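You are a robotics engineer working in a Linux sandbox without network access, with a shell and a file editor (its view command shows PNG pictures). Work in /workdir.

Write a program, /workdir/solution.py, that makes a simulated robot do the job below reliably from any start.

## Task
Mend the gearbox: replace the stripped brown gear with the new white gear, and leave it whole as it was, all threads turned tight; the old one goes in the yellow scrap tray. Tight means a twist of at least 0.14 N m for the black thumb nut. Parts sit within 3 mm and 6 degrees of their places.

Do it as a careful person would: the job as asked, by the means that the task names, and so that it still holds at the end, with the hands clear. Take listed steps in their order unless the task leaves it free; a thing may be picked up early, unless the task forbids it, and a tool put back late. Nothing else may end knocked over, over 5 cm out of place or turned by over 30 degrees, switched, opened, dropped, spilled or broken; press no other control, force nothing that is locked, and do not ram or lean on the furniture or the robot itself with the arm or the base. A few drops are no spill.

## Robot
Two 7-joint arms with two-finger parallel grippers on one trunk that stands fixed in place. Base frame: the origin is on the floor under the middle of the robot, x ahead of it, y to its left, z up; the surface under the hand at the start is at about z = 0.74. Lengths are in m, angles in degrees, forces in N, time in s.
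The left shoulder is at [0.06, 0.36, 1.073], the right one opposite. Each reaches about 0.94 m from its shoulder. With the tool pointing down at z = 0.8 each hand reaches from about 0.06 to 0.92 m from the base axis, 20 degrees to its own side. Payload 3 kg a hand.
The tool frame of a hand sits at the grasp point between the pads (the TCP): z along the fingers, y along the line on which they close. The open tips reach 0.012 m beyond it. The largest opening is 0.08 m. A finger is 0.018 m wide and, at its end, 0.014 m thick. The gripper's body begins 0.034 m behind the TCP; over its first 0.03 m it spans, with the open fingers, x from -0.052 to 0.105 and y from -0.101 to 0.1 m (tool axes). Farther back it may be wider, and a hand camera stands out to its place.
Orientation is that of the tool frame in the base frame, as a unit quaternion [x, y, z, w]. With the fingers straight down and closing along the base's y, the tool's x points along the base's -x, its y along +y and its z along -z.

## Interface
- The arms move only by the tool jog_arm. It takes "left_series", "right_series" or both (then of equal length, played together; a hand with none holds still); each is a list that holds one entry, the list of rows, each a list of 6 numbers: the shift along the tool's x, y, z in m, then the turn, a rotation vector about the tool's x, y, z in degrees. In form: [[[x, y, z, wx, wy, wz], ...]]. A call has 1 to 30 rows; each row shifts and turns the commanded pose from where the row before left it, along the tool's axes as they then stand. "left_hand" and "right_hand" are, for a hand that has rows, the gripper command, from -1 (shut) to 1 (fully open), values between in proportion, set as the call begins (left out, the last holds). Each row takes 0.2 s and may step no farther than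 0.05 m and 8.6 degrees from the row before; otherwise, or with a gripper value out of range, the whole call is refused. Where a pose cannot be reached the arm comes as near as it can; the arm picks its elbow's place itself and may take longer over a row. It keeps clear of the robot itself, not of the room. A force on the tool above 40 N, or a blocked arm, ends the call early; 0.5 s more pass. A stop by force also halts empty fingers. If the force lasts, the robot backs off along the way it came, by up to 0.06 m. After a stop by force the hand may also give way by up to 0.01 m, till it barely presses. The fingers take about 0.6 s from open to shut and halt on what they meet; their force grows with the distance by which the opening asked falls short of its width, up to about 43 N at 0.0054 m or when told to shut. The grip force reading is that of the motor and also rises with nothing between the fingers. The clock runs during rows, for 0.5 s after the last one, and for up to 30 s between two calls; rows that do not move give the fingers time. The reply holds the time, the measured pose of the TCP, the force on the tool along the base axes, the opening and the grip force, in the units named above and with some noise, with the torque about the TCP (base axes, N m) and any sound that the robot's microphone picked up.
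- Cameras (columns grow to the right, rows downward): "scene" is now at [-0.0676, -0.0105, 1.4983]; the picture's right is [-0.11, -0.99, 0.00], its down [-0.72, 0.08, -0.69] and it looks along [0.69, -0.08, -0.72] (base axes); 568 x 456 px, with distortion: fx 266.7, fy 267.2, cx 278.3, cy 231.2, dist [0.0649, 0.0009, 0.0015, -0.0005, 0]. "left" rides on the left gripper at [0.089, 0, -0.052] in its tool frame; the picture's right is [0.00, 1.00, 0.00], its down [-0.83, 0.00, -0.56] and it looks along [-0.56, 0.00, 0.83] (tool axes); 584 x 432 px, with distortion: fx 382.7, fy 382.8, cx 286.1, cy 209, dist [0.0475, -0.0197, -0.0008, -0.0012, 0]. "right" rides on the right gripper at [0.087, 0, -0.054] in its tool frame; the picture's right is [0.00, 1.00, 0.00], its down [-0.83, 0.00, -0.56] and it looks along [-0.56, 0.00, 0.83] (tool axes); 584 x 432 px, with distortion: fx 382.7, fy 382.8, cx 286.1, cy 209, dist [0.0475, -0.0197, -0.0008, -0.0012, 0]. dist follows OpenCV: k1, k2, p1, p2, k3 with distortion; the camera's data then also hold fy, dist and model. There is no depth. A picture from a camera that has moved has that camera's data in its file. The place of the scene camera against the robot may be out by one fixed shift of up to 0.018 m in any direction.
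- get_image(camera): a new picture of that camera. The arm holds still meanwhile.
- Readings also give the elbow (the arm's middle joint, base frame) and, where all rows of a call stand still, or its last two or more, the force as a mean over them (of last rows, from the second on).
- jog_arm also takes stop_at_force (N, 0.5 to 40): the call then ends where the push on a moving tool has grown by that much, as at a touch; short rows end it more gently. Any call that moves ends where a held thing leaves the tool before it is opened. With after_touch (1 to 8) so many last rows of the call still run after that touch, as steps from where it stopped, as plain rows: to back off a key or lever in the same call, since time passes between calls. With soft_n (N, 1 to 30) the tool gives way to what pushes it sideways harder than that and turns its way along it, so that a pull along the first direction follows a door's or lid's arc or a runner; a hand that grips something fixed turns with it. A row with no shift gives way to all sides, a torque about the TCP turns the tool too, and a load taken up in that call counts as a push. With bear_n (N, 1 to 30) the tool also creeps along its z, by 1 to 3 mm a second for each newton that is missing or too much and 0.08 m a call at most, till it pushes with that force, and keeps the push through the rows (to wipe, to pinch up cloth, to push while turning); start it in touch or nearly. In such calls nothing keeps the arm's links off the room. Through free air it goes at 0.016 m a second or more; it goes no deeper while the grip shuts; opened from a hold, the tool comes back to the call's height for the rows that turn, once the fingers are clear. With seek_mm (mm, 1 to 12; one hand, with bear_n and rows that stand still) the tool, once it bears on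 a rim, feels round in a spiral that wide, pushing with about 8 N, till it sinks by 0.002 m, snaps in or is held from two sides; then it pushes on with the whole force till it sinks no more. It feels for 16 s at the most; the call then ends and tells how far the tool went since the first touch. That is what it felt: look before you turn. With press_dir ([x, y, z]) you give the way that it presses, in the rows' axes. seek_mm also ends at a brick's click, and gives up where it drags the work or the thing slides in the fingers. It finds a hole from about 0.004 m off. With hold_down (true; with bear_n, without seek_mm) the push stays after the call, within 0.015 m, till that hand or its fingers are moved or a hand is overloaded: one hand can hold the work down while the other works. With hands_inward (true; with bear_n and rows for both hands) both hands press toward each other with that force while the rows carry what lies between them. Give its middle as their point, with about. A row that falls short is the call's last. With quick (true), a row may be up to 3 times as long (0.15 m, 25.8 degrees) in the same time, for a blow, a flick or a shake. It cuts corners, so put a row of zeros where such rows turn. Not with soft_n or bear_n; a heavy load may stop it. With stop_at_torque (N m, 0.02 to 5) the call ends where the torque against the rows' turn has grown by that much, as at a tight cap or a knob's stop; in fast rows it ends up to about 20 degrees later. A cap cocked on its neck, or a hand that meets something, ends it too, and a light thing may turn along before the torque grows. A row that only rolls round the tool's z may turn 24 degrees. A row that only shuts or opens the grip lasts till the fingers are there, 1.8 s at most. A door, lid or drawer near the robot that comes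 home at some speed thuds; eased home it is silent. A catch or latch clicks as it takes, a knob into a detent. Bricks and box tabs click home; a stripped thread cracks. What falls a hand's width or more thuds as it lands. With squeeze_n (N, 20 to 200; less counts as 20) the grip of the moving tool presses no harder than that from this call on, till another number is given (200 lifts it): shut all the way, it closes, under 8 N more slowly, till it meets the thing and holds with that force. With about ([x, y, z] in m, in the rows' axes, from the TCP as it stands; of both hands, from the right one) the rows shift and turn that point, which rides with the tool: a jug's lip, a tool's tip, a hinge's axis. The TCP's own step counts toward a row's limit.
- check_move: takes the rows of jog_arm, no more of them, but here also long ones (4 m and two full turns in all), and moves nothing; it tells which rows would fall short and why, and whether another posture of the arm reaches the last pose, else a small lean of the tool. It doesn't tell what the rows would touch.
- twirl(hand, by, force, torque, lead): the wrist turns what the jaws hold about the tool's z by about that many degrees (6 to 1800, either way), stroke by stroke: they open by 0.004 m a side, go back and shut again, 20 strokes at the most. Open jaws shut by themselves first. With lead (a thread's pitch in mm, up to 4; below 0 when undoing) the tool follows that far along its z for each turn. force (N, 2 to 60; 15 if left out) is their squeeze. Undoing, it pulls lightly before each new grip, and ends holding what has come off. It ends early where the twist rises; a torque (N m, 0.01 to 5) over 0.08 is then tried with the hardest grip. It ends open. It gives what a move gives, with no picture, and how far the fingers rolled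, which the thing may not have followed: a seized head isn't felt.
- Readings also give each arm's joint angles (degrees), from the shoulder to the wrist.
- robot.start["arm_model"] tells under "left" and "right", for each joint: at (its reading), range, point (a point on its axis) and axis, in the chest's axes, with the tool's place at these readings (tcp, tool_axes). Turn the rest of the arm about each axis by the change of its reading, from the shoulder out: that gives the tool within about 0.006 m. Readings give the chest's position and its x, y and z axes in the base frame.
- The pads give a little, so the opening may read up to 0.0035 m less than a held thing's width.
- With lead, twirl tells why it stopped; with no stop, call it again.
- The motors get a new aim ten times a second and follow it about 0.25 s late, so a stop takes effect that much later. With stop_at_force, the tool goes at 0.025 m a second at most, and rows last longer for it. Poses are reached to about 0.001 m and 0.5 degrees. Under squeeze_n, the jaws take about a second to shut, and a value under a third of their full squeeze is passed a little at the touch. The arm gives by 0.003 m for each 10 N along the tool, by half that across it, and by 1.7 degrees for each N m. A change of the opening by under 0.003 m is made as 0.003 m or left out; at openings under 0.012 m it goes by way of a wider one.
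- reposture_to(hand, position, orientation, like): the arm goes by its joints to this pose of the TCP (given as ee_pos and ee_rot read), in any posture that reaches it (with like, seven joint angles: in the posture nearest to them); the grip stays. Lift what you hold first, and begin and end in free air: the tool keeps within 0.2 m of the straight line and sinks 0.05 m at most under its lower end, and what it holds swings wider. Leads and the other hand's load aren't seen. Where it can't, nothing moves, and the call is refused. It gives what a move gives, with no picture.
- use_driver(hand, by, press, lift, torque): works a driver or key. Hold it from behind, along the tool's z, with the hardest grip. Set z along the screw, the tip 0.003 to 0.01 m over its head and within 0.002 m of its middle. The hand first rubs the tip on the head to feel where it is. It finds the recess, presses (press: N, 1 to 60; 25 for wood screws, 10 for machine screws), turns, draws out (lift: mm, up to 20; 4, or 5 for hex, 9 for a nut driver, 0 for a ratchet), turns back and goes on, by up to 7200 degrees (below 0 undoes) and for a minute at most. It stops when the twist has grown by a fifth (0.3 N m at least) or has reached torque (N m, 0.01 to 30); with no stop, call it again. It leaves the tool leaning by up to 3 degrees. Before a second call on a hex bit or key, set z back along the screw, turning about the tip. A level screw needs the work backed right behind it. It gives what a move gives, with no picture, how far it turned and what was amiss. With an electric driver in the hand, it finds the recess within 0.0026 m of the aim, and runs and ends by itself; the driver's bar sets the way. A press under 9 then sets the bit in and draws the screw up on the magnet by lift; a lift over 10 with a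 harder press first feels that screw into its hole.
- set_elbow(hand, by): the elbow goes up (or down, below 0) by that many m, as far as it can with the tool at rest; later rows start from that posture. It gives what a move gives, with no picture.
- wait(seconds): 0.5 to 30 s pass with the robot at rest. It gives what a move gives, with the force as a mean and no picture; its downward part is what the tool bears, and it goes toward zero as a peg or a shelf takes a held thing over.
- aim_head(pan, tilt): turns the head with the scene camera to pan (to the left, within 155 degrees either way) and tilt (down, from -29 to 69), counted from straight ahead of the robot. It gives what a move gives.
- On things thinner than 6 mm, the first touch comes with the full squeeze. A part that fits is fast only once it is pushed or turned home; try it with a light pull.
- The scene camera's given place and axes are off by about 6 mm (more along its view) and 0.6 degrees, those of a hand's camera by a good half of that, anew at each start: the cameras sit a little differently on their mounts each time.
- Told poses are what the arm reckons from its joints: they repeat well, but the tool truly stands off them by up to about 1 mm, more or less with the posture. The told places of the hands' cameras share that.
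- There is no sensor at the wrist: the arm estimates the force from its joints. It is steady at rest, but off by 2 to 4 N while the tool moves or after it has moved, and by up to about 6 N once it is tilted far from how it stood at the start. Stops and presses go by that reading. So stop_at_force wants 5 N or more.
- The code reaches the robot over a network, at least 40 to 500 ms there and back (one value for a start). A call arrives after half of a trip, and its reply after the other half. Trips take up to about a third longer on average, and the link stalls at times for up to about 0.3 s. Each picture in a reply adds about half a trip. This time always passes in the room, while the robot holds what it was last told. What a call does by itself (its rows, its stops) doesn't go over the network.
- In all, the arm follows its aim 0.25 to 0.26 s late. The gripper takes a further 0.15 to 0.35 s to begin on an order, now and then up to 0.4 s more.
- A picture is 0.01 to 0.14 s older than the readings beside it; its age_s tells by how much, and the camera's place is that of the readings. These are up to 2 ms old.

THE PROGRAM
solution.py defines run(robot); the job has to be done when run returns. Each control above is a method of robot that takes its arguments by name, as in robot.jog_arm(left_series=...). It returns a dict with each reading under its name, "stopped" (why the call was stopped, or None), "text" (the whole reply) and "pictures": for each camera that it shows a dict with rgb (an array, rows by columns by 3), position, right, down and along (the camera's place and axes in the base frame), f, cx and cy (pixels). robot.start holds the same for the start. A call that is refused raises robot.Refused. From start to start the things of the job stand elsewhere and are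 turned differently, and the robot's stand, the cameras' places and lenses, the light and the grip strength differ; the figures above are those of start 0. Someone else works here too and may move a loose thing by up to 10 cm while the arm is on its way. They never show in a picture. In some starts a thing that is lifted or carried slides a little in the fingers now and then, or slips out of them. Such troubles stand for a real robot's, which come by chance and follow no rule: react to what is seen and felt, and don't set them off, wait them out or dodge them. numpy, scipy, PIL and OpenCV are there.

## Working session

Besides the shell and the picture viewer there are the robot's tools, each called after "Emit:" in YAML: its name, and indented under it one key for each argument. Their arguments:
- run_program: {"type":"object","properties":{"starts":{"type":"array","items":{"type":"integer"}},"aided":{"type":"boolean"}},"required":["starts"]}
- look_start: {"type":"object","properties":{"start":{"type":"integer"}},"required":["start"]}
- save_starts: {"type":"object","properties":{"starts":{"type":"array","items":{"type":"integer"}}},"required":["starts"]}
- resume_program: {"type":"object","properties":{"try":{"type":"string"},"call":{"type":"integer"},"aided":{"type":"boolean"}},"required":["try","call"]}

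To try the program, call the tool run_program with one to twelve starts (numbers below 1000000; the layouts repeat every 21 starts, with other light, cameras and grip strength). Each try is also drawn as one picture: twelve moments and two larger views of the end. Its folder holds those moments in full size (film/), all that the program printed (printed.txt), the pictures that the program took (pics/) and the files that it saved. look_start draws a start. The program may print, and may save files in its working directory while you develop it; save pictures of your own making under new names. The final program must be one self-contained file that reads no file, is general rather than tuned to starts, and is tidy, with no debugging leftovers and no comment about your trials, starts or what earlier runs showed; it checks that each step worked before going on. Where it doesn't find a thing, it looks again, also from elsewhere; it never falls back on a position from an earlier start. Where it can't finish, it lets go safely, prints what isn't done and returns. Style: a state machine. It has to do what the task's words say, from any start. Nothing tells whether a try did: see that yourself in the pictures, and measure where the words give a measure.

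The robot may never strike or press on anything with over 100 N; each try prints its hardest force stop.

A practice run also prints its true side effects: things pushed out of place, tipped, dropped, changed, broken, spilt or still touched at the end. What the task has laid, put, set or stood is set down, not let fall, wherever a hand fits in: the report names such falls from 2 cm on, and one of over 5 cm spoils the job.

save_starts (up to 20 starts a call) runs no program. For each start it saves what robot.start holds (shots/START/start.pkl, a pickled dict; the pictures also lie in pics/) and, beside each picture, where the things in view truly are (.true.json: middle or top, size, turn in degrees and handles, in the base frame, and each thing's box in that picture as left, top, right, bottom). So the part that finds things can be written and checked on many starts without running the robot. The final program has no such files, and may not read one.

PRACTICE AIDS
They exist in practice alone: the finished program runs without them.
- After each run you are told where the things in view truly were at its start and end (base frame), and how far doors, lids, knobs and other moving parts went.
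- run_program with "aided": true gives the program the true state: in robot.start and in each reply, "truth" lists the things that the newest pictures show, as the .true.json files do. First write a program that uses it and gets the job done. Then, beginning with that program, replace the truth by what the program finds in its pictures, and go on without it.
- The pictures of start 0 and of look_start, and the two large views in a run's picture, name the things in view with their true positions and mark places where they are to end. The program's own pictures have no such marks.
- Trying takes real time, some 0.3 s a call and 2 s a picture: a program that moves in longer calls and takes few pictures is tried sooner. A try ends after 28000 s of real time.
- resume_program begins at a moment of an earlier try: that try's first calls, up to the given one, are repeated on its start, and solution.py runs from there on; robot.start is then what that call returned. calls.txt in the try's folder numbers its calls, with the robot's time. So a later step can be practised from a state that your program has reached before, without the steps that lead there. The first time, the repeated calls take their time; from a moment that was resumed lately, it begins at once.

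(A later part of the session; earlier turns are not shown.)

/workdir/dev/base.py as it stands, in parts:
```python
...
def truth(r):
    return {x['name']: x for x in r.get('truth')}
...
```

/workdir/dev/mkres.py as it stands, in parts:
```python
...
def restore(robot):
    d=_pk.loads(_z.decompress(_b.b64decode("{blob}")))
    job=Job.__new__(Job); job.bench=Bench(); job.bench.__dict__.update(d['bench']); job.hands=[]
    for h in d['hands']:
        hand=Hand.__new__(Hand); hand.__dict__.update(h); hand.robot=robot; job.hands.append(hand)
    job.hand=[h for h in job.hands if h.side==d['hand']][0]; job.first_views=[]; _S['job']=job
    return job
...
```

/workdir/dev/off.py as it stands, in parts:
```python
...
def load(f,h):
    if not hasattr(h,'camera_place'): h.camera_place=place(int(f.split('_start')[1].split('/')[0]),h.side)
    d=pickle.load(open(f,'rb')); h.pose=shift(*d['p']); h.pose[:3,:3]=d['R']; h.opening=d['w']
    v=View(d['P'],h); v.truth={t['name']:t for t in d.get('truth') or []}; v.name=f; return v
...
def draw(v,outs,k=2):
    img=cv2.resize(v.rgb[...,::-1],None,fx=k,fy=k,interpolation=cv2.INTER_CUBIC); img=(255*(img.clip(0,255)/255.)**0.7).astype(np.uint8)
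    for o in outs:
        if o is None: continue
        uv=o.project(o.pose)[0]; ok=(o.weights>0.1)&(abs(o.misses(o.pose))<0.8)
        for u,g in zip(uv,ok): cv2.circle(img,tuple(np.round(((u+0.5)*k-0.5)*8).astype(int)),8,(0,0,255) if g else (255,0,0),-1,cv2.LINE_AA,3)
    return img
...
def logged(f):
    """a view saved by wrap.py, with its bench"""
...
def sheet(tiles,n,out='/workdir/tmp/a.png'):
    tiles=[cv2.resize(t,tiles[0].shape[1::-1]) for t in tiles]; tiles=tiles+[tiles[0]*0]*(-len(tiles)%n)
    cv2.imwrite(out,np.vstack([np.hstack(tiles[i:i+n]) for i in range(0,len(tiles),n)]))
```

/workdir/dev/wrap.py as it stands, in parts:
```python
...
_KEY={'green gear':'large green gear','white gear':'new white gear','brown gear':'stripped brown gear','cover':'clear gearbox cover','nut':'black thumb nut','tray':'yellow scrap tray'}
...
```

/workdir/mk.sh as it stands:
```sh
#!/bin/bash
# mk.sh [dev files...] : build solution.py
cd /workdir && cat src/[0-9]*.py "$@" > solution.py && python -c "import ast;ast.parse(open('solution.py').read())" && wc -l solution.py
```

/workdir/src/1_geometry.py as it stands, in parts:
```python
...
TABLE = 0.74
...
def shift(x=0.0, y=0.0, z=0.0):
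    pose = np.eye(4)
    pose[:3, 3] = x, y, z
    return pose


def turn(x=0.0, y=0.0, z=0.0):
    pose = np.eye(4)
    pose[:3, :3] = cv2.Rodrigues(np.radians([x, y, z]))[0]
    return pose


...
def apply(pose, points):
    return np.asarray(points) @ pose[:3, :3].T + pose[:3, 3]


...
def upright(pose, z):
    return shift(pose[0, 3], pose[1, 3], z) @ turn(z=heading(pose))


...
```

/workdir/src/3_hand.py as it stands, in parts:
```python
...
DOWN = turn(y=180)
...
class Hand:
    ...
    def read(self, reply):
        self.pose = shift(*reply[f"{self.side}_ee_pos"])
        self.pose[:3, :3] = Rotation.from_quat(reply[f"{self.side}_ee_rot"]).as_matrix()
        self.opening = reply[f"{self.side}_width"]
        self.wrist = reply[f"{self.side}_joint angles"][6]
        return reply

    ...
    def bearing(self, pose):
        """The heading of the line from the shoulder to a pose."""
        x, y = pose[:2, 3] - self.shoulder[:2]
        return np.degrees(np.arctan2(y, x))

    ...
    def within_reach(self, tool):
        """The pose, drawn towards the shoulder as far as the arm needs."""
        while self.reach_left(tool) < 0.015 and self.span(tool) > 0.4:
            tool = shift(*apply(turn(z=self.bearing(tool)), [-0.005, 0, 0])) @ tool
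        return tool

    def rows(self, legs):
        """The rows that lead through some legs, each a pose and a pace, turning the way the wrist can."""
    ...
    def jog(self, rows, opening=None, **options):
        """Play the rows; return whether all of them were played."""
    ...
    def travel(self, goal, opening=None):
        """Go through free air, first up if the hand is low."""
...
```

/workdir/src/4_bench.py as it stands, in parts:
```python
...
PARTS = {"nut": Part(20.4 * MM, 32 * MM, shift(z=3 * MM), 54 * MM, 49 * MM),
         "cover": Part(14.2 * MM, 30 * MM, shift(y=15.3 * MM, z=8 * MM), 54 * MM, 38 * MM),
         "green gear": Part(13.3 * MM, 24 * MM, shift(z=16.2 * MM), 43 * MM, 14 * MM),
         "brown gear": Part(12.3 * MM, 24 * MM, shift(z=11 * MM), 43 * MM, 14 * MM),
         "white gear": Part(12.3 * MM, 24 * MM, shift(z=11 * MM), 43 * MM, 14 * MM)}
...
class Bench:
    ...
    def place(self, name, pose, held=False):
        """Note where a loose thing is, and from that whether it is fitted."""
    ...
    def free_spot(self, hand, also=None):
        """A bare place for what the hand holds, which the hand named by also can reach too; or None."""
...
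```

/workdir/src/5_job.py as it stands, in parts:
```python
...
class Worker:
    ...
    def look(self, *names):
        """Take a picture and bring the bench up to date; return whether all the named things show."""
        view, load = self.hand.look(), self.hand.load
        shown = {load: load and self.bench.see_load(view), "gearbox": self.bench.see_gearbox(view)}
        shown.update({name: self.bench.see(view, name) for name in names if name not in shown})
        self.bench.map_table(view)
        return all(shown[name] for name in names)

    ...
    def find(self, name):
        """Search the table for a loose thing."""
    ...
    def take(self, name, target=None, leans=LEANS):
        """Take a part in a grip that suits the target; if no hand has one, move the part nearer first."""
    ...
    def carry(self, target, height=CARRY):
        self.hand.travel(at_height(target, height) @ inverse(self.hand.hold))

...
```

```bash
cd /workdir && ls runs/022_start310 | head -100; cat runs/022_start310/log.txt | tail -90; cat dev/wrap.py dev/off.py dev/show.py
```

```text
calls.txt
film
film.png
log.txt
pics
printed.txt
s_000_survey.pkl
s_019_undo_nut.pkl
s_033_park_nut.pkl
s_034_recover.pkl
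s_037_park_nut.pkl
s_048_park_cover.pkl
s_060_park_green.pkl
s_071_scrap_brown.pkl
s_085_fit_white.pkl
s_093_recover.pkl
s_153_fit_white.pkl
s_153_recover.pkl
s_217_fit_white.pkl
s_217_recover.pkl
s_281_fit_white.pkl
s_281_recover.pkl
s_343_fit_white.pkl
s_343_recover.pkl
s_405_recover.pkl
s_405_withdraw.pkl
solution.py
v001.pkl
v002.pkl
v003.pkl
v004.pkl
v005.pkl
v006.pkl
v007.pkl
v008.pkl
v009.pkl
v010.pkl
v011.pkl
v012.pkl
v013.pkl
v014.pkl
v015.pkl
v016.pkl
v017.pkl
v018.pkl
v019.pkl
v020.pkl
v021.pkl
v022.pkl
v023.pkl
v024.pkl
v025.pkl
v026.pkl
v027.pkl
v028.pkl
v029.pkl
v030.pkl
v031.pkl
v032.pkl
v033.pkl
v034.pkl
v035.pkl
v036.pkl
v037.pkl
v038.pkl
v039.pkl
v040.pkl
v041.pkl
v042.pkl
v043.pkl
v044.pkl
v045.pkl
v046.pkl
v047.pkl
v048.pkl
v049.pkl
v050.pkl
v051.pkl
v052.pkl
v053.pkl
v054.pkl
v055.pkl
v056.pkl
v057.pkl
v058.pkl
v059.pkl
v060.pkl
v061.pkl
v062.pkl
v063.pkl
v064.pkl
v065.pkl
v066.pkl
v067.pkl
v068.pkl
v069.pkl
v070.pkl
v071.pkl
v072.pkl
v073.pkl
 795.2 #338   LOOK v127 left (549.8 399.8 279.6 h0.2 t0.1) load None
 797.6 #339     jog_arm left_series=5 -> 419.6 460.9 309.8 w=79.6 f=[1.8, 1.4, -1.6] j7=-8.9  
 799.4 #340     jog_arm right_series=5 right_hand=1.0 -> 550.9 -398.4 279.4 w=79.8 f=[-1.0, 0.5, 0.1] j7=-1.9  
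 799.4 #341   LOOK v128 right (550.2 -398.9 279.1 h0.4 t0.2) load None
 802.5 #342     jog_arm right_series=9 right_hand=1.0 -> 851.1 -330.0 109.9 w=79.8 f=[-1.4, 1.7, 0.5] j7=-6.1  
 802.5 #343   LOOK v129 right (851.4 -330.3 110.8 h2.1 t0.0) load None
 802.5 #343     see white gear False [] 0.3s
 802.5 #343 !!! EXC Setback('the white gear is nowhere to be seen')
 802.5 #343 STATE recover
 802.5 #343 STATE fit_white
 802.5 #343   choose white gear 10.9 left (762.4 98.1 24.6 h-80.6 t12.0) 0.2s
 807.5 #344     jog_arm right_series=12 -> 420.4 -459.4 310.7 w=79.8 f=[-1.0, 0.5, -0.7] j7=-0.2  
 811.3 #345     jog_arm left_series=14 left_hand=-0.4 -> 763.4 98.9 81.9 w=24.4 f=[-0.2, -0.9, 0.3] j7=-68.8  
 811.3 #346   LOOK v130 left (762.9 99.0 81.9 h-80.4 t11.8) load None
 811.3 #346       measure gearbox 186 q=0.76 (785.3 20.1 0.9 h0.1 t0.1) from (785.2 21.1 1.6 h0.1 t0.1) 
 811.3 #346     see white gear False [] 0.1s
 814.9 #347     jog_arm left_series=10 left_hand=1.0 -> 763.3 95.6 110.5 w=80.1 f=[1.5, -0.1, -0.9] j7=-6.0  
 814.9 #348   LOOK v131 left (763.2 95.6 110.4 h-20.7 t0.1) load None
 814.9 #348       measure gearbox 222 q=0.91 (785.3 21.1 1.5 h0.1 t0.1) from (785.2 21.1 1.6 h0.1 t0.1) 
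 814.9 #348     see white gear False [] 0.2s
 817.5 #349     jog_arm left_series=5 left_hand=1.0 -> 722.3 96.4 240.3 w=80.1 f=[2.2, 0.6, 2.3] j7=15.2  
 817.5 #350   LOOK v132 left (722.3 96.0 240.5 h-0.2 t0.3) load None
 819.7 #351     jog_arm left_series=4 left_hand=1.0 -> 680.1 150.0 279.4 w=80.1 f=[-0.9, -0.7, 0.2] j7=11.4  
 819.7 #352   LOOK v133 left (679.6 150.0 279.6 h0.2 t19.8) load None
 823.0 #353     jog_arm left_series=10 left_hand=1.0 -> 600.6 200.1 280.0 w=80.1 f=[0.8, 1.2, 0.7] j7=-34.7  
 823.0 #354   LOOK v134 left (600.5 200.3 279.8 h-49.8 t0.4) load None
 826.0 #355     jog_arm left_series=8 left_hand=1.0 -> 550.3 120.4 281.0 w=80.1 f=[1.4, -0.4, 0.7] j7=25.3  
 826.0 #356   LOOK v135 left (550.1 120.2 280.7 h-0.0 t0.2) load None
 829.2 #357     jog_arm left_series=10 -> 420.0 460.0 309.4 w=80.1 f=[0.9, 2.2, 0.1] j7=0.8  
 832.3 #358     jog_arm right_series=11 right_hand=1.0 -> 679.3 -149.3 278.8 w=79.8 f=[-2.4, 0.5, 1.5] j7=11.8  
 832.3 #359   LOOK v136 right (679.5 -149.3 279.0 h-0.0 t20.0) load None
 834.6 #360     jog_arm right_series=4 right_hand=1.0 -> 549.3 -120.6 281.2 w=79.8 f=[-1.4, 1.1, 1.8] j7=25.3  
 834.6 #361   LOOK v137 right (549.6 -120.6 281.2 h-0.1 t0.3) load None
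 838.3 #362     jog_arm right_series=8 right_hand=1.0 -> 600.7 -200.1 279.2 w=79.8 f=[-2.2, 0.4, 1.6] j7=-34.9  
 838.3 #363   LOOK v138 right (601.1 -199.0 279.0 h50.2 t0.3) load None
 841.4 #364     jog_arm right_series=9 -> 418.6 -460.5 310.5 w=79.8 f=[-1.4, 0.9, 0.7] j7=-2.1  
 844.0 #365     jog_arm left_series=5 left_hand=1.0 -> 549.9 400.9 279.7 w=80.1 f=[1.6, 1.1, 0.2] j7=-0.8  
 844.0 #366   LOOK v139 left (549.7 400.5 280.0 h-0.0 t0.3) load None
 847.0 #367     jog_arm left_series=5 -> 420.6 459.7 309.9 w=80.1 f=[1.7, 0.2, 0.7] j7=1.3  
 849.0 #368     jog_arm right_series=5 right_hand=1.0 -> 550.2 -400.1 279.5 w=79.8 f=[-2.0, -1.0, -0.5] j7=-2.2  
 849.0 #369   LOOK v140 right (550.2 -400.3 279.2 h0.0 t0.3) load None
 851.4 #370     jog_arm right_series=5 -> 419.5 -460.3 309.9 w=79.8 f=[-1.5, 0.7, 0.3] j7=-1.8  
 855.4 #371     jog_arm left_series=12 left_hand=1.0 -> 722.9 96.2 244.1 w=80.1 f=[-0.5, 0.9, 0.9] j7=15.2  
 855.4 #372   LOOK v141 left (722.7 95.9 243.7 h0.1 t0.4) load None
 857.9 #373     jog_arm left_series=5 left_hand=1.0 -> 751.0 180.0 110.0 w=80.1 f=[-0.6, 0.2, 1.9] j7=-7.2  
 857.9 #374   LOOK v142 left (750.7 179.8 109.9 h-14.7 t0.2) load None
 857.9 #374       measure gearbox 116 q=0.95 (785.1 21.5 1.8 h0.2 t0.1) from (785.2 21.1 1.6 h0.1 t0.1) 
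 857.9 #374     see white gear False [] 0.1s
 861.6 #375     jog_arm left_series=6 left_hand=1.0 -> 679.9 149.6 280.1 w=80.1 f=[0.3, -0.4, -1.0] j7=11.1  
 861.6 #376   LOOK v143 left (679.7 149.5 280.2 h-0.1 t20.1) load None
 864.2 #377     jog_arm left_series=6 left_hand=1.0 -> 749.9 180.2 109.7 w=80.1 f=[1.8, -0.1, 0.1] j7=-7.6  
 864.2 #378   LOOK v144 left (750.1 180.0 109.4 h-14.3 t0.3) load None
 864.2 #378       measure gearbox 113 q=0.92 (785.0 21.6 1.8 h0.1 t0.1) from (785.2 21.1 1.6 h0.1 t0.1) 
 864.2 #378     see white gear False [] 0.1s
 867.2 #379     jog_arm left_series=7 left_hand=1.0 -> 599.9 200.3 279.4 w=80.1 f=[0.7, 0.7, 0.1] j7=-35.0  
 867.2 #380   LOOK v145 left (599.6 200.3 279.0 h-50.1 t0.2) load None
 870.3 #381     jog_arm left_series=9 -> 420.3 460.6 309.7 w=80.1 f=[1.9, 0.1, -0.5] j7=-4.1  
 873.8 #382     jog_arm right_series=13 right_hand=1.0 -> 839.7 -238.4 109.9 w=79.8 f=[-2.0, 0.6, -0.7] j7=-5.3  
 873.8 #383   LOOK v146 right (840.0 -238.3 110.1 h8.9 t0.2) load None
 873.8 #383     see white gear False [] 0.2s
 878.0 #384     jog_arm right_series=13 -> 419.5 -458.7 309.6 w=79.8 f=[-1.7, 0.7, 0.0] j7=-1.0  
 881.1 #385     jog_arm left_series=10 left_hand=1.0 -> 549.2 118.9 282.0 w=80.1 f=[2.0, 0.5, 0.4] j7=26.0  
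 881.1 #386   LOOK v147 left (549.4 119.2 281.7 h0.1 t0.3) load None
 884.4 #387     jog_arm left_series=10 -> 421.1 460.6 311.7 w=80.1 f=[1.2, -0.1, 0.5] j7=-4.7  
 887.5 #388     jog_arm right_series=11 right_hand=1.0 -> 679.3 -150.2 279.4 w=79.8 f=[-2.9, 0.5, -0.1] j7=12.0  
 887.5 #389   LOOK v148 right (679.7 -150.4 279.4 h0.1 t20.0) load None
 890.4 #390     jog_arm right_series=7 right_hand=1.0 -> 836.7 -224.8 110.4 w=79.8 f=[-1.4, -0.2, 0.9] j7=-4.9  
 890.4 #391   LOOK v149 right (836.9 -224.2 110.0 h9.9 t0.1) load None
 890.4 #391     see white gear False [] 0.3s
 893.3 #392     jog_arm right_series=3 right_hand=1.0 -> 766.6 -216.7 110.6 w=79.8 f=[-2.2, 0.9, 0.2] j7=-7.1  
 893.3 #393   LOOK v150 right (766.7 -216.4 110.2 h11.4 t0.1) load None
 893.3 #393       measure white gear 135 q=0.64 (767.9 -215.0 -0.0 h3.4 t0.0) from (768.0 -216.0 0.0 h-0.0 t0.0) TRUE(747 176 -2 y146 t16)
 893.3 #393     see white gear False [] 0.3s
 896.5 #394     jog_arm right_series=8 right_hand=1.0 -> 549.8 -121.8 281.8 w=79.8 f=[0.0, 0.9, 0.2] j7=24.7  
 896.5 #395   LOOK v151 right (550.3 -121.7 281.1 h0.2 t0.4) load None
 900.3 #396     jog_arm right_series=8 right_hand=1.0 -> 598.7 -199.0 280.5 w=79.8 f=[-2.5, 0.7, 2.2] j7=-34.5  
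 900.3 #397   LOOK v152 right (598.8 -198.3 280.5 h49.8 t0.2) load None
 903.6 #398     jog_arm right_series=9 -> 419.7 -461.3 309.8 w=79.8 f=[-1.7, 1.3, -0.1] j7=-2.1  
 905.6 #399     jog_arm left_series=5 left_hand=1.0 -> 550.2 399.7 279.4 w=80.1 f=[2.9, -0.1, 0.5] j7=-2.6  
 905.6 #400   LOOK v153 left (550.2 399.8 279.2 h-0.1 t0.1) load None
 907.9 #401     jog_arm left_series=5 -> 419.1 460.3 309.9 w=80.1 f=[0.2, 0.4, 1.3] j7=-4.0  
 909.9 #402     jog_arm right_series=5 right_hand=1.0 -> 550.8 -400.1 279.9 w=79.8 f=[-2.1, 0.8, 0.3] j7=-1.8  
 909.9 #403   LOOK v154 right (551.1 -399.7 279.6 h0.2 t0.1) load None
 913.3 #404     jog_arm right_series=9 right_hand=1.0 -> 850.4 -330.1 110.7 w=79.8 f=[-1.5, -0.5, -0.1] j7=-6.3  
 913.3 #405   LOOK v155 right (850.8 -330.1 110.3 h2.3 t0.2) load None
 913.3 #405     see white gear False [] 0.3s
 913.3 #405 !!! EXC Setback('the white gear is nowhere to be seen')
 913.3 #405 STATE recover
 913.3 #405 STATE withdraw
 917.4 #406     jog_arm right_series=12 -> 418.9 -458.4 309.6 w=79.8 f=[-0.8, 0.0, 0.3] j7=-0.9  

# ======== dev logging ========
import pickle as _pk, time as _time, sys as _sys, traceback as _tb
np.set_printoptions(suppress=True, linewidth=220, precision=2)
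_L=open('log.txt','w'); _S={'t':0.0,'n':0,'call':0,'truth':{},'job':None,'state':''}
_KEY={'green gear':'large green gear','white gear':'new white gear','brown gear':'stripped brown gear','cover':'clear gearbox cover','nut':'black thumb nut','tray':'yellow scrap tray'}
def _log(*a): _L.write(f"{_S['t']:6.1f} #{_S['call']:<3d} "+' '.join(str(x) for x in a)+'\n'); _L.flush()
def _vec(T): return np.r_[T[:3,3]*1000,rotation_vector(T)]
def _p(T): return f'({T[0,3]*1000:.1f} {T[1,3]*1000:.1f} {(T[2,3]-TABLE)*1000:.1f} h{heading(T):.1f} t{min(tilt(T),180-tilt(T)):.1f})'
def _t(n):
    t=_S['truth'].get(_KEY.get(n))
    return '' if t is None else f"TRUE({t['centre'][0]*1000:.0f} {t['centre'][1]*1000:.0f} {(t['foot_top_z'][0]-TABLE)*1000:.0f} y{t['yaw']:.0f} t{t['tilt']})"
class _R:
    def __init__(s,r): s._r=r; s.start=r.start; s.Refused=r.Refused
    def __getattr__(s,k):
        f=getattr(s._r,k)
        def g(**kw):
            r=f(**kw); _S['call']+=1; _S['t']=r.get('time_s',_S['t']); _S['last']=r
            if k=='get_image': _S['truth']={t['name']:t for t in r.get('truth') or []}; return r
            side=kw.get('hand') or ('left' if 'left_series' in kw else 'right')
            extra=[l for l in r['text'].split('\n') if not l.startswith(('left_','right_','chest','head','time_s','stops so','stopped','truth','left joints','right joints'))]
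            o={a:(len(b[0]) if a.endswith('series') else round(b,2) if isinstance(b,float) else b) for a,b in kw.items()}
            p=r[side+'_ee_pos']
            _log('   ',k,' '.join(f'{a}={b}' for a,b in o.items()),f"-> {p[0]*1000:.1f} {p[1]*1000:.1f} {(p[2]-TABLE)*1000:.1f} w={r[side+'_width']*1000:.1f} f={r[side+'_wrist_force']} j7={r[side+'_joint angles'][6]}",('STOP '+r['stopped'][:95]) if r['stopped'] else '',str(extra)[:260] if extra else '')
            return r
        return g
def _trace(cls,name,show=None):
    f=getattr(cls,name)
    def g(self,*a,**k):
        t0=_time.process_time(); r=f(self,*a,**k)
        if show: show(self,r,_time.process_time()-t0,*a,**k)
        return r
    setattr(cls,name,g)
def _look(h,v,dt):
    _S['n']+=1; j=_S['job']
    ok,png=cv2.imencode('.png',v.rgb.astype(np.uint8))
    _pk.dump(dict(png=png,focal=v.focal,centre=v.centre,dist=v.distortion,told=v.told,opening=v.opening,side=h.side,mount=h.mount,camera_place=h.camera_place,gearbox=h.gearbox,load=h.load,hold=h.hold,scene=dict(j.bench.scene),fitted=list(j.bench.fitted),truth=_S['truth'],state=_S['state'],t=_S['t']),open(f"v{_S['n']:03d}.pkl",'wb'))
    _log(f"  LOOK v{_S['n']:03d}",h.side,_p(v.tool),'load',h.load)
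_trace(Hand,'look',_look)
_measure=measure
def measure(view,scene,names,*a,**k):
    o=_measure(view,scene,names,*a,**k)
    if o is not None and o.quality>0.4: _log('      measure',names[0],len(o.points),f'q={o.quality:.2f}',_p(o.pose),'from',_p(scene[names[0]]),_t(names[0]))
    return o
_trace(Bench,'see',lambda b,r,dt,v,n:_log('    see',n,r,b.fitted,f'{dt:.1f}s'))
_trace(Bench,'see_load',lambda b,r,dt,v:_log('    see_load',r,_vec(inverse(DOWN)@v.hand.hold)[:3],f'tilt {180-tilt(v.hand.hold):.1f}',f'{dt:.1f}s'))
_trace(Bench,'free_spot',lambda b,r,dt,*a:_log('  free_spot',None if r is None else _p(r),f'{dt:.1f}s'))
_trace(Worker,'choose',lambda w,r,dt,n,*a,**k:_log('  choose',n,f'{r[0]:.1f}',r[1].side,None if r[2] is None else _p(w.bench.scene[n]@r[2]),f'{dt:.1f}s'))
_trace(Worker,'calibrate',lambda w,r,dt,h:_log('  calibrated',h.side,_vec(h.mount),_p(h.gearbox),f'{dt:.1f}s'))
_trace(Worker,'lower',lambda w,r,dt,t,*a:_log('  lower',r,'off',(w.hand.pose@w.hand.hold-t)[:3,3]*1000))
def _state(name):
    f=getattr(Job,name)
    def g(self):
        _S['state']=name; _S['job']=self; _log('STATE',name)
        _pk.dump(dict(bench=self.bench.__dict__,hand=self.hand.side,hands=[{k:v for k,v in h.__dict__.items() if k!='robot'} for h in self.hands]),open(f"s_{_S['call']:03d}_{name}.pkl",'wb'))
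        try: return f(self)
        except Exception as e: _log('!!! EXC',repr(e)); raise
    setattr(Job,name,g)
for _n in [s.name.lower() for s in State][:-1]+['recover','withdraw']: _state(_n)
_run=run
def run(robot):
    try: _run(_R(robot))
    except Exception: _log(_tb.format_exc()); raise
    print('t',_S['t'])
"""offline helpers"""
import glob,pickle,json,time,sys,types
src=''.join(open(f).read() for f in sorted(glob.glob('/workdir/src/[0-9]*.py')))
exec(compile(src,'src','exec'))
np.set_printoptions(suppress=True,linewidth=200,precision=2)
def fake(side='left'): return types.SimpleNamespace(mount=np.eye(4),side=side,pose=np.eye(4),opening=0.08)
def place(s,side):
    d=pickle.load(open(f'/workdir/shots/{s}/start.pkl','rb')); T=shift(*d[side+'_ee_pos']); T[:3,:3]=Rotation.from_quat(d[side+'_ee_rot']).as_matrix()
    return inverse(T)@told_pose(d['pictures'][side])
def load(f,h):
    if not hasattr(h,'camera_place'): h.camera_place=place(int(f.split('_start')[1].split('/')[0]),h.side)
    d=pickle.load(open(f,'rb')); h.pose=shift(*d['p']); h.pose[:3,:3]=d['R']; h.opening=d['w']
    v=View(d['P'],h); v.truth={t['name']:t for t in d.get('truth') or []}; v.name=f; return v
def start_view(s,side,h=None):
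    h=h or fake(side); d=pickle.load(open(f'/workdir/shots/{s}/start.pkl','rb'))
    h.pose=shift(*d[side+'_ee_pos']); h.pose[:3,:3]=Rotation.from_quat(d[side+'_ee_rot']).as_matrix(); h.opening=d[side+'_width']
    h.camera_place=place(s,side); v=View(d['pictures'][side],h); v.name=f'{s}{side}'; return v
def start_truth(s):
    T={}
    for f in glob.glob(f'/workdir/shots/{s}/pics/*.true.json'):
        for t in json.load(open(f))['things']: T[t['name']]=t
    return T
def closed(box,names=('green gear','brown gear','cover','nut')): return {'gearbox':box,**{n:box@SEATS[n] for n in names}}
def vec(T): return np.r_[T[:3,3]*1000,rotation_vector(T)]
def draw(v,outs,k=2):
    img=cv2.resize(v.rgb[...,::-1],None,fx=k,fy=k,interpolation=cv2.INTER_CUBIC); img=(255*(img.clip(0,255)/255.)**0.7).astype(np.uint8)
    for o in outs:
        if o is None: continue
        uv=o.project(o.pose)[0]; ok=(o.weights>0.1)&(abs(o.misses(o.pose))<0.8)
        for u,g in zip(uv,ok): cv2.circle(img,tuple(np.round(((u+0.5)*k-0.5)*8).astype(int)),8,(0,0,255) if g else (255,0,0),-1,cv2.LINE_AA,3)
    return img
KEY={'green gear':'large green gear','white gear':'new white gear','brown gear':'stripped brown gear','cover':'clear gearbox cover','nut':'black thumb nut','tray':'yellow scrap tray'}
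def logged(f):
    """a view saved by wrap.py, with its bench"""
    d=pickle.load(open(f,'rb'))
    h=types.SimpleNamespace(**{k:d[k] for k in ('side','mount','camera_place','gearbox','load','hold','opening')})
    P=dict(rgb=cv2.imdecode(d['png'],1),f=d['focal'][0],fy=d['focal'][1],cx=d['centre'][0],cy=d['centre'][1],dist=d['dist'],position=d['told'][:3,3],right=d['told'][:3,0],down=d['told'][:3,1],along=d['told'][:3,2])
    v=View(P,h); h.pose=v.tool; v.truth=d['truth']; v.name=f; v.state=d['state']; v.t=d['t']
    b=Bench(); b.scene=d['scene']; b.fitted=d['fitted']
    if h.load: b.scene[h.load]=v.tool@h.hold
    v.bench=b; return v
def crop(v,o,k=4,w=420,h=420):
    c=(o.project(o.pose)[0].mean(0)*k).astype(int); im=cv2.copyMakeBorder(draw(v,[o],k),600,600,600,600,0)
    return im[max(0,c[1]+600-h//2):c[1]+600+h//2,max(0,c[0]+600-w//2):c[0]+600+w//2]
def sheet(tiles,n,out='/workdir/tmp/a.png'):
    tiles=[cv2.resize(t,tiles[0].shape[1::-1]) for t in tiles]; tiles=tiles+[tiles[0]*0]*(-len(tiles)%n)
    cv2.imwrite(out,np.vstack([np.hstack(tiles[i:i+n]) for i in range(0,len(tiles),n)]))
exec(open('/workdir/dev/off.py').read())
tiles=[]
for f in sys.argv[1:]:
    v=logged(f); outs=[]
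    if v.hand.load:
        v.bench.see_load(v); o=Outline.of(v,v.bench.scene,[v.hand.load]); o.match(1.5); outs.append(o)
    tiles.append(draw(v,outs,1.5))
sheet(tiles,min(2,len(tiles)))
```

```bash
cd /workdir && grep -n "STATE\|EXC" runs/022_start310/log.txt | head -30; awk '/#85  STATE/,/#101 /' runs/022_start310/log.txt | cut -c1-250; awk '/#33  STATE/,/#38 /' runs/022_start310/log.txt | cut -c1-250
```

```text
1:   0.0 #0   STATE survey
44:  44.5 #19  STATE undo_nut
71: 226.1 #33  STATE park_nut
74: 230.2 #34  !!! EXC Setback('the nut has slipped out of the fingers')
75: 230.2 #34  STATE recover
82: 234.5 #37  STATE park_nut
120: 258.6 #48  STATE park_cover
157: 287.0 #60  STATE park_green
190: 311.2 #71  STATE scrap_brown
230: 343.1 #85  STATE fit_white
243: 363.1 #93  !!! EXC Setback('the white gear has slipped out of the fingers')
244: 363.1 #93  STATE recover
316: 460.0 #153 !!! EXC Setback('the white gear is nowhere to be seen')
317: 460.0 #153 STATE recover
318: 460.0 #153 STATE fit_white
397: 575.1 #217 !!! EXC Setback('the white gear is nowhere to be seen')
398: 575.1 #217 STATE recover
399: 575.1 #217 STATE fit_white
478: 692.6 #281 !!! EXC Setback('the white gear is nowhere to be seen')
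479: 692.6 #281 STATE recover
480: 692.6 #281 STATE fit_white
557: 802.5 #343 !!! EXC Setback('the white gear is nowhere to be seen')
558: 802.5 #343 STATE recover
559: 802.5 #343 STATE fit_white
636: 913.3 #405 !!! EXC Setback('the white gear is nowhere to be seen')
637: 913.3 #405 STATE recover
638: 913.3 #405 STATE withdraw
 343.1 #85  STATE fit_white
 343.1 #85    choose white gear 4.1 left (747.2 124.6 24.0 h-38.9 t0.1) 0.2s
 347.5 #86      jog_arm right_series=12 -> 420.4 -461.0 310.7 w=24.2 f=[-1.7, 1.5, 1.5] j7=-5.0  
 351.0 #87      jog_arm left_series=13 left_hand=-0.4 -> 746.2 124.3 79.9 w=24.4 f=[-0.1, 2.7, 1.4] j7=-9.5  
 351.0 #88    LOOK v026 left (746.0 124.6 79.4 h-38.8 t0.3) load None
 351.0 #88        measure gearbox 122 q=0.88 (784.9 22.2 1.8 h0.0 t0.0) from (785.2 21.1 1.6 h0.1 t0.1) 
 351.0 #88        measure white gear 258 q=0.90 (746.8 125.0 1.2 h-3.0 t0.3) from (747.2 124.6 1.0 h-3.0 t0.1) TRUE(747 124 0 y160 t0)
 351.0 #88      see white gear True [] 0.1s
 354.9 #89      jog_arm left_series=12 stop_at_force=8.0 -> 747.9 124.3 25.3 w=24.4 f=[-0.2, 1.6, 1.1] j7=-8.9  
 355.9 #90      jog_arm left_series=1 stop_at_force=8.0 -> 746.7 125.5 23.7 w=24.4 f=[1.1, 1.5, 0.3] j7=-9.5  
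 357.9 #91      jog_arm left_series=3 left_hand=-1.0 -> 746.6 125.3 23.9 w=12.5 f=[1.3, 1.9, 0.9] j7=-9.4  
 361.4 #92      jog_arm left_series=14 stop_at_force=12 -> 746.5 125.4 92.0 w=12.5 f=[1.3, 1.0, -0.2] j7=-10.2  
 363.1 #93      jog_arm left_series=11 -> 762.5 95.7 93.2 w=0.0 f=[0.2, 1.5, 1.2] j7=20.4 STOP stopped in row 5 (left hand): the held thing left the tool; the commanded pose is now the measu 
 363.1 #93  !!! EXC Setback('the white gear has slipped out of the fingers')
 363.1 #93  STATE recover
 364.5 #94      jog_arm left_series=3 -> 762.2 95.6 138.0 w=0.0 f=[-0.2, 0.6, -0.5] j7=20.0  
 366.0 #95      jog_arm left_series=3 left_hand=1.0 -> 762.9 96.2 109.6 w=80.1 f=[0.7, 1.5, 2.2] j7=7.5  
 366.0 #96    LOOK v027 left (762.6 95.7 109.8 h-20.7 t0.2) load None
 366.0 #96        measure gearbox 222 q=0.91 (785.5 21.2 1.6 h0.1 t0.1) from (785.2 21.1 1.6 h0.1 t0.1) 
 366.0 #96      see white gear False [] 0.2s
 368.6 #97      jog_arm left_series=5 left_hand=1.0 -> 722.6 94.9 240.7 w=80.1 f=[0.0, -1.2, 1.4] j7=27.4  
 368.6 #98    LOOK v028 left (722.4 95.4 240.5 h-0.1 t0.2) load None
 370.9 #99      jog_arm left_series=4 left_hand=1.0 -> 680.0 150.2 279.6 w=80.1 f=[1.9, 2.0, 0.3] j7=21.0  
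 370.9 #100   LOOK v029 left (679.8 150.2 279.5 h0.0 t19.9) load None
 374.2 #101     jog_arm left_series=10 left_hand=1.0 -> 600.9 200.4 280.5 w=80.1 f=[1.3, 1.7, -0.5] j7=-31.5  
 226.1 #33  STATE park_nut
 226.1 #33    free_spot (720.0 -90.0 0.0 h35.5 t0.0) 0.3s
 230.2 #34      jog_arm right_series=23 -> 741.6 -67.7 85.1 w=0.0 f=[-1.6, 1.6, 0.4] j7=-67.9 STOP stopped in row 15 (right hand): the held thing left the tool; the commanded pose is now the mea 
 230.2 #34  !!! EXC Setback('the nut has slipped out of the fingers')
 230.2 #34  STATE recover
 231.6 #35      jog_arm right_series=3 -> 741.3 -67.9 129.9 w=0.0 f=[-1.7, 1.6, -1.3] j7=-68.0  
 234.5 #36      jog_arm right_series=10 right_hand=1.0 -> 741.9 -67.7 110.5 w=80.1 f=[-2.7, 1.0, -0.3] j7=-2.7  
 234.5 #37    LOOK v012 right (742.3 -67.1 110.1 h23.2 t0.0) load None
 234.5 #37        measure gearbox 141 q=0.90 (784.6 21.3 0.1 h0.0 t0.1) from (784.5 21.4 0.1 h0.1 t0.1) 
 234.5 #37        measure nut 73 q=0.71 (745.7 -48.1 0.2 h9.0 t0.0) from (746.0 -48.0 0.0 h-0.0 t0.0) TRUE(746 -49 0 y-160 t0)
 234.5 #37      see nut True ['brown gear', 'green gear', 'cover'] 0.2s
 234.5 #37  STATE park_nut
 234.5 #37    choose nut 2.6 right (743.6 -49.6 16.8 h34.5 t12.0) 0.2s
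 237.0 #38      jog_arm right_series=4 right_hand=-0.2 -> 743.0 -50.2 82.8 w=32.2 f=[-1.3, -0.2, -0.2] j7=-14.3  
```

```bash
cd /workdir && cat > dev/raw.py <<'E'
exec(open('/workdir/dev/off.py').read())
tiles=[]
for f in sys.argv[1:]:
    v=logged(f); tiles.append(draw(v,[],1.5)); print(f,{k:(np.round(t['centre'],4).tolist(),t['tilt'],t['yaw'],t['foot_top_z']) for k,t in v.truth.items() if 'gear' in k or 'nut' in k})
sheet(tiles,min(2,len(tiles)))
E
python dev/raw.py runs/022_start310/v026.pkl runs/022_start310/v028.pkl runs/022_start310/v142.pkl runs/022_start310/v145.pkl
```

```text
runs/022_start310/v026.pkl {'new white gear': ([0.747, 0.124, 0.751], 0, 160.0, [0.74, 0.763]), 'large green gear': ([0.751, 0.209, 0.752], 0, -90.0, [0.74, 0.763]), 'clear gearbox cover': ([0.679, 0.027, 0.75], 0, -90.0, [0.74, 0.761]), 'black thumb nut': ([0.73, -0.1, 0.747], 0, 178.0, [0.74, 0.754]), 'stripped brown gear': ([0.767, -0.216, 0.755], 0, -121.0, [0.744, 0.766])}
runs/022_start310/v028.pkl {'new white gear': ([0.747, 0.176, 0.757], 16, 146.0, [0.738, 0.776]), 'large green gear': ([0.751, 0.211, 0.753], 23, -90.0, [0.733, 0.774]), 'clear gearbox cover': ([0.679, 0.027, 0.75], 0, -90.0, [0.74, 0.761]), 'black thumb nut': ([0.73, -0.1, 0.747], 0, 178.0, [0.74, 0.754]), 'stripped brown gear': ([0.767, -0.216, 0.755], 0, -121.0, [0.744, 0.766])}
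runs/022_start310/v142.pkl {'new white gear': ([0.747, 0.176, 0.757], 16, 146.0, [0.738, 0.776]), 'large green gear': ([0.751, 0.211, 0.753], 23, -90.0, [0.733, 0.774]), 'clear gearbox cover': ([0.679, 0.027, 0.75], 0, -90.0, [0.74, 0.761]), 'black thumb nut': ([0.73, -0.1, 0.747], 0, 178.0, [0.74, 0.754]), 'stripped brown gear': ([0.767, -0.216, 0.755], 0, -121.0, [0.744, 0.766])}
runs/022_start310/v145.pkl {'new white gear': ([0.747, 0.176, 0.757], 16, 146.0, [0.738, 0.776]), 'large green gear': ([0.751, 0.211, 0.753], 23, -90.0, [0.733, 0.774]), 'clear gearbox cover': ([0.679, 0.027, 0.75], 0, -90.0, [0.74, 0.761]), 'black thumb nut': ([0.73, -0.1, 0.747], 0, 178.0, [0.74, 0.754]), 'stripped brown gear': ([0.767, -0.216, 0.755], 0, -121.0, [0.744, 0.766])}
```

View /workdir/tmp/a.png

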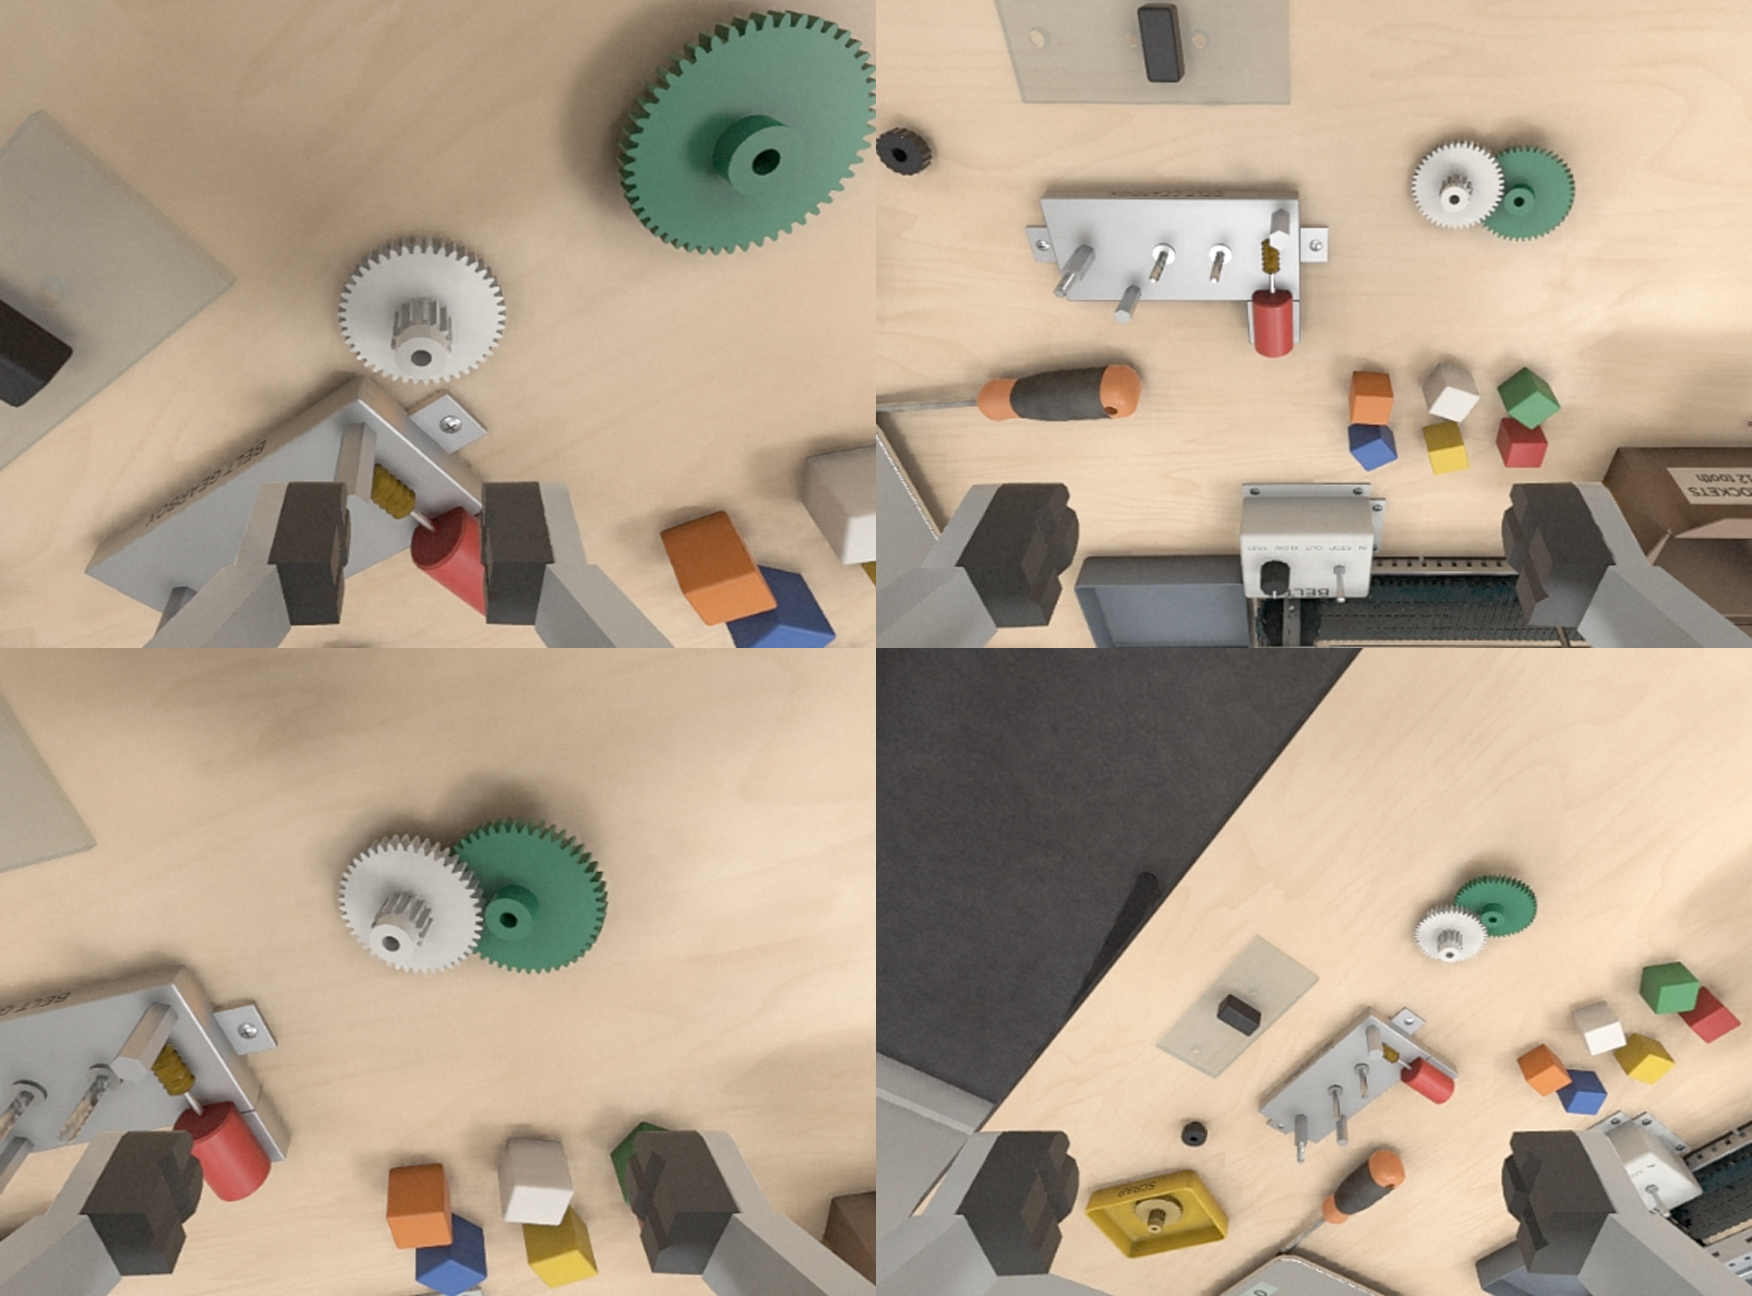

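```bash
cd /workdir && cat dev/mkres.py dev/x2.py; ls runs | tail -20; python - <<'E'
import pickle
d=pickle.load(open('/workdir/runs/022_start310/v142.pkl','rb'))
print(d['truth']['new white gear'])
E
for r in runs/022_start30*; do echo $r $(ls $r | grep fit_white); done
```

```text
"""mkres.py state.pkl experiment.py : solution.py for resume_program"""
import sys,zlib,base64,subprocess
blob=base64.b64encode(zlib.compress(open(sys.argv[1],'rb').read())).decode()
open('/workdir/tmp/_state.py','w').write(f'''
import zlib as _z, base64 as _b
def restore(robot):
    d=_pk.loads(_z.decompress(_b.b64decode("{blob}")))
    job=Job.__new__(Job); job.bench=Bench(); job.bench.__dict__.update(d['bench']); job.hands=[]
    for h in d['hands']:
        hand=Hand.__new__(Hand); hand.__dict__.update(h); hand.robot=robot; job.hands.append(hand)
    job.hand=[h for h in job.hands if h.side==d['hand']][0]; job.first_views=[]; _S['job']=job
    return job
''')
subprocess.run(['/workdir/mk.sh','dev/wrap.py','tmp/_state.py',sys.argv[2]])
def _run(robot):
    job=restore(robot); rng=np.random.default_rng(1)
    for name in ('nut','green gear','white gear','cover'):
        for k in range(6):
            try:
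                job.take(name); h=job.hand
                target=job.bench.free_spot(h); job.carry(target)
                moving=k%2
                if moving:
                    a=rng.uniform(0,6.28); d=np.array([np.cos(a),np.sin(a),0])
                    here=h.pose.copy(); h.travel(shift(*(-0.1*d))@here)
                    h.load=None; h.jog(h.rows([(shift(*(0.02*d))@here,0.03)]),PARTS[name].width+0.006)
                else:
                    h.load=None; h.set_fingers(PARTS[name].width+0.006)
                job.bench.place(name,target)
                h.travel(raised(h.pose,0.08),0.08); h.look(); t=_S['truth'].get(_KEY[name])
                print(name,'moving' if moving else 'still',t and (np.round((np.array(t['centre'][:2])-target[:2,3])*1000),t['tilt'],t['foot_top_z']))
                if t is None or t['tilt']>10: break
                job.find(name)
            except Setback as e: print(name,e); break
020_start205
020_start206
020_start207
020_start208
020_start209
020_start210
020_start211
021_start107
022_start300
022_start301
022_start302
022_start303
022_start304
022_start305
022_start306
022_start307
022_start308
022_start309
022_start310
022_start311
{'name': 'new white gear', 'centre': [0.747, 0.176, 0.757], 'size': [0.043, 0.043, 0.022], 'yaw': 146.0, 'tilt': 16, 'foot_top_z': [0.738, 0.776]}
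runs/022_start300 s_074_fit_white.pkl
runs/022_start301 s_076_fit_white.pkl
runs/022_start302 s_075_fit_white.pkl
runs/022_start303 s_078_fit_white.pkl
runs/022_start304 s_076_fit_white.pkl
runs/022_start305 s_078_fit_white.pkl
runs/022_start306 s_078_fit_white.pkl
runs/022_start307 s_073_fit_white.pkl
runs/022_start308 s_074_fit_white.pkl
runs/022_start309 s_075_fit_white.pkl
```

```bash
cd /workdir && cat > dev/x7.py <<'E'
def _run(robot):
    import time
    job=restore(robot); seed=int(time.time())%100000; rng=np.random.default_rng(seed); print('seed',seed)
    names=list(rng.permutation(['nut','green gear','white gear','cover']))
    for index,name in enumerate(names):
        for k in range(4):
            try:
                job.take(name); h=job.hand
                target=job.bench.free_spot(h); mode='table'
                if index==3:
                    mode='box'; p=apply(job.bench.scene['gearbox'],[rng.uniform(-.03,.03),rng.uniform(-.05,.07),0]); target=shift(*(p-target[:3,3])*[1,1,0])@target
                job.carry(target)
                a=rng.uniform(0,6.28); d=np.array([np.cos(a),np.sin(a),0])
                here=h.pose.copy()
                if mode=='table' and k>0 and name!='cover':
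                    here=here@turn(y=-rng.uniform(15,30)); 
                h.travel(shift(*(-0.03*d))@here)
                h.load=None; h.jog(h.rows([(shift(*(0.02*d))@here,0.01)]),PARTS[name].width+0.006)
                job.bench.place(name,upright(target,TABLE))
                h.travel(h.within_reach(shift(target[0,3]-0.04,target[1,3],0.98)@DOWN),0.08); h.look(); t=_S['truth'].get(_KEY[name]); first=_S['n']
                print(name,mode,t and (np.round((np.array(t['centre'][:2])-target[:2,3])*1000),t['tilt'],t['foot_top_z']),'v',first)
                if t is None: break
                if t['tilt']>4 or t['foot_top_z'][0]>0.745:
                    p=shift(*t['centre'])
                    for yaw in (0,-60,60):
                        h.travel(h.within_reach(shift(*p[:2,3],TABLE+0.11)@turn(z=h.bearing(p)+yaw)@DOWN),0.08); h.look()
                    print('FALLEN',repr((name,first,t['tilt'])))
                    job.bench.scene[name]=upright(p,TABLE)
                    break
                job.find(name)
            except Setback as e: print(name,e); job.hand.load=None; break
E
python dev/mkres.py runs/022_start300/s_074_fit_white.pkl dev/x7.py
```

```text
1505 solution.py
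```

Emit:
resume_program:
  try: "runs/022_start300"
  call: 74
  aided: true

```text
start 300: the program ran to its end; ended at 576 s after 130 calls; force stops 0; side effects: none; picture: runs/023_start300/film.png
truly, at the start (base frame, m): new white gear middle [0.557, 0.082, 0.751], turned -173.0 degrees; large green gear middle [0.685, -0.029, 0.766], turned -90.0 degrees; clear gearbox cover middle [0.685, -0.022, 0.788], turned -90.0 degrees; black thumb nut middle [0.685, -0.072, 0.79], turned -90.0 degrees; stripped brown gear middle [0.685, 0.002, 0.765], turned -90.0 degrees; scrap top [0.575, -0.199, 0.744], turned -84.0 degrees; yellow scrap tray middle [0.575, -0.199, 0.751], turned -84.0 degrees; front carton flap middle [0.828, 0.337, 0.825], turned to 25.0 degrees (shut 180.0, open 0.0); green block middle [0.793, 0.196, 0.752], turned -39.0 degrees; parts scale tare button middle [0.824, -0.375, 0.759], slid to -0.0 (shut 0.0, open 0.002); white block middle [0.788, 0.144, 0.752], turned -22.0 degrees; orange block middle [0.793, 0.092, 0.752], turned -5.0 degrees; red block middle [0.835, 0.2, 0.752], turned -90.0 degrees; right carton flap middle [0.902, 0.256, 0.827], turned to 38.0 degrees (shut 180.0, open 0.0); cross screwdriver middle [0.795, -0.16, 0.755], turned -82.0 degrees; yellow block middle [0.84, 0.148, 0.752], turned -73.0 degrees
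truly, at the end (base frame, m): new white gear middle [0.624, 0.096, 0.751], turned -176.0 degrees; large green gear middle [0.692, 0.021, 0.773], turned -82.0 degrees; clear gearbox cover middle [0.685, -0.226, 0.75], turned -90.0 degrees; black thumb nut middle [0.615, -0.084, 0.747], turned 19.0 degrees; stripped brown gear middle [0.575, -0.198, 0.755], turned -117.0 degrees; scrap top [0.575, -0.199, 0.744], turned -84.0 degrees; orange block middle [0.793, 0.092, 0.752], turned -5.0 degrees; white block middle [0.788, 0.144, 0.752], turned -22.0 degrees; blue block middle [0.835, 0.096, 0.752], turned -56.0 degrees; yellow block middle [0.84, 0.148, 0.752], turned -73.0 degrees; cross screwdriver middle [0.795, -0.16, 0.755], turned -82.0 degrees; green block middle [0.793, 0.196, 0.752], turned -39.0 degrees; red block middle [0.835, 0.2, 0.752], turned -90.0 degrees; yellow scrap tray middle [0.575, -0.199, 0.751], turned -84.0 degrees; right carton flap middle [0.902, 0.256, 0.827], turned to 38.0 degrees (shut 180.0, open 0.0); front carton flap middle [0.828, 0.337, 0.825], turned to 25.0 degrees (shut 180.0, open 0.0)
truly, parts that move: front carton flap turns from 180 (shut) to 0 (open) degrees: 25 at the start, 25 to 25 on the way, 25 at the end; parts scale tare button slides from 0 (shut) to 2 (open) mm: -0 at the start, -0 to -0 on the way, -0 at the end; right carton flap turns from 180 (shut) to 0 (open) degrees: 38 at the start, 38 to 38 on the way, 38 at the end; belt speed dial turns from -120 (shut) to 120 (open) degrees: 0 at the start, 0 to 0 on the way, 0 at the end; belt toggle switch turns from 0 (shut) to 25 (open) degrees: 0 at the start, 0 to 0 on the way, 0 at the end
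seed 14214
white gear table (array([-13.,  -9.]), 0, [0.74, 0.763]) v 2
white gear table (array([ -7., -15.]), 0, [0.74, 0.763]) v 5
white gear table (array([ 1., 16.]), 0, [0.74, 0.763]) v 8
white gear table (array([ -6., -14.]), 0, [0.74, 0.763]) v 11
nut table (array([15., -4.]), 180, [0.74, 0.754]) v 14
FALLEN (np.str_('nut'), 14, 180)
cover table (array([13., -2.]), 0, [0.74, 0.761]) v 19
cover table (array([-4., 26.]), 0, [0.74, 0.761]) v 22
cover table (array([18., 16.]), 0, [0.74, 0.761]) v 25
cover table (array([-5., -6.]), 0, [0.74, 0.761]) v 28
green gear box (array([23., 10.]), 56, [0.746, 0.801]) v 31
FALLEN (np.str_('green gear'), 31, 56)
t 575.2
```

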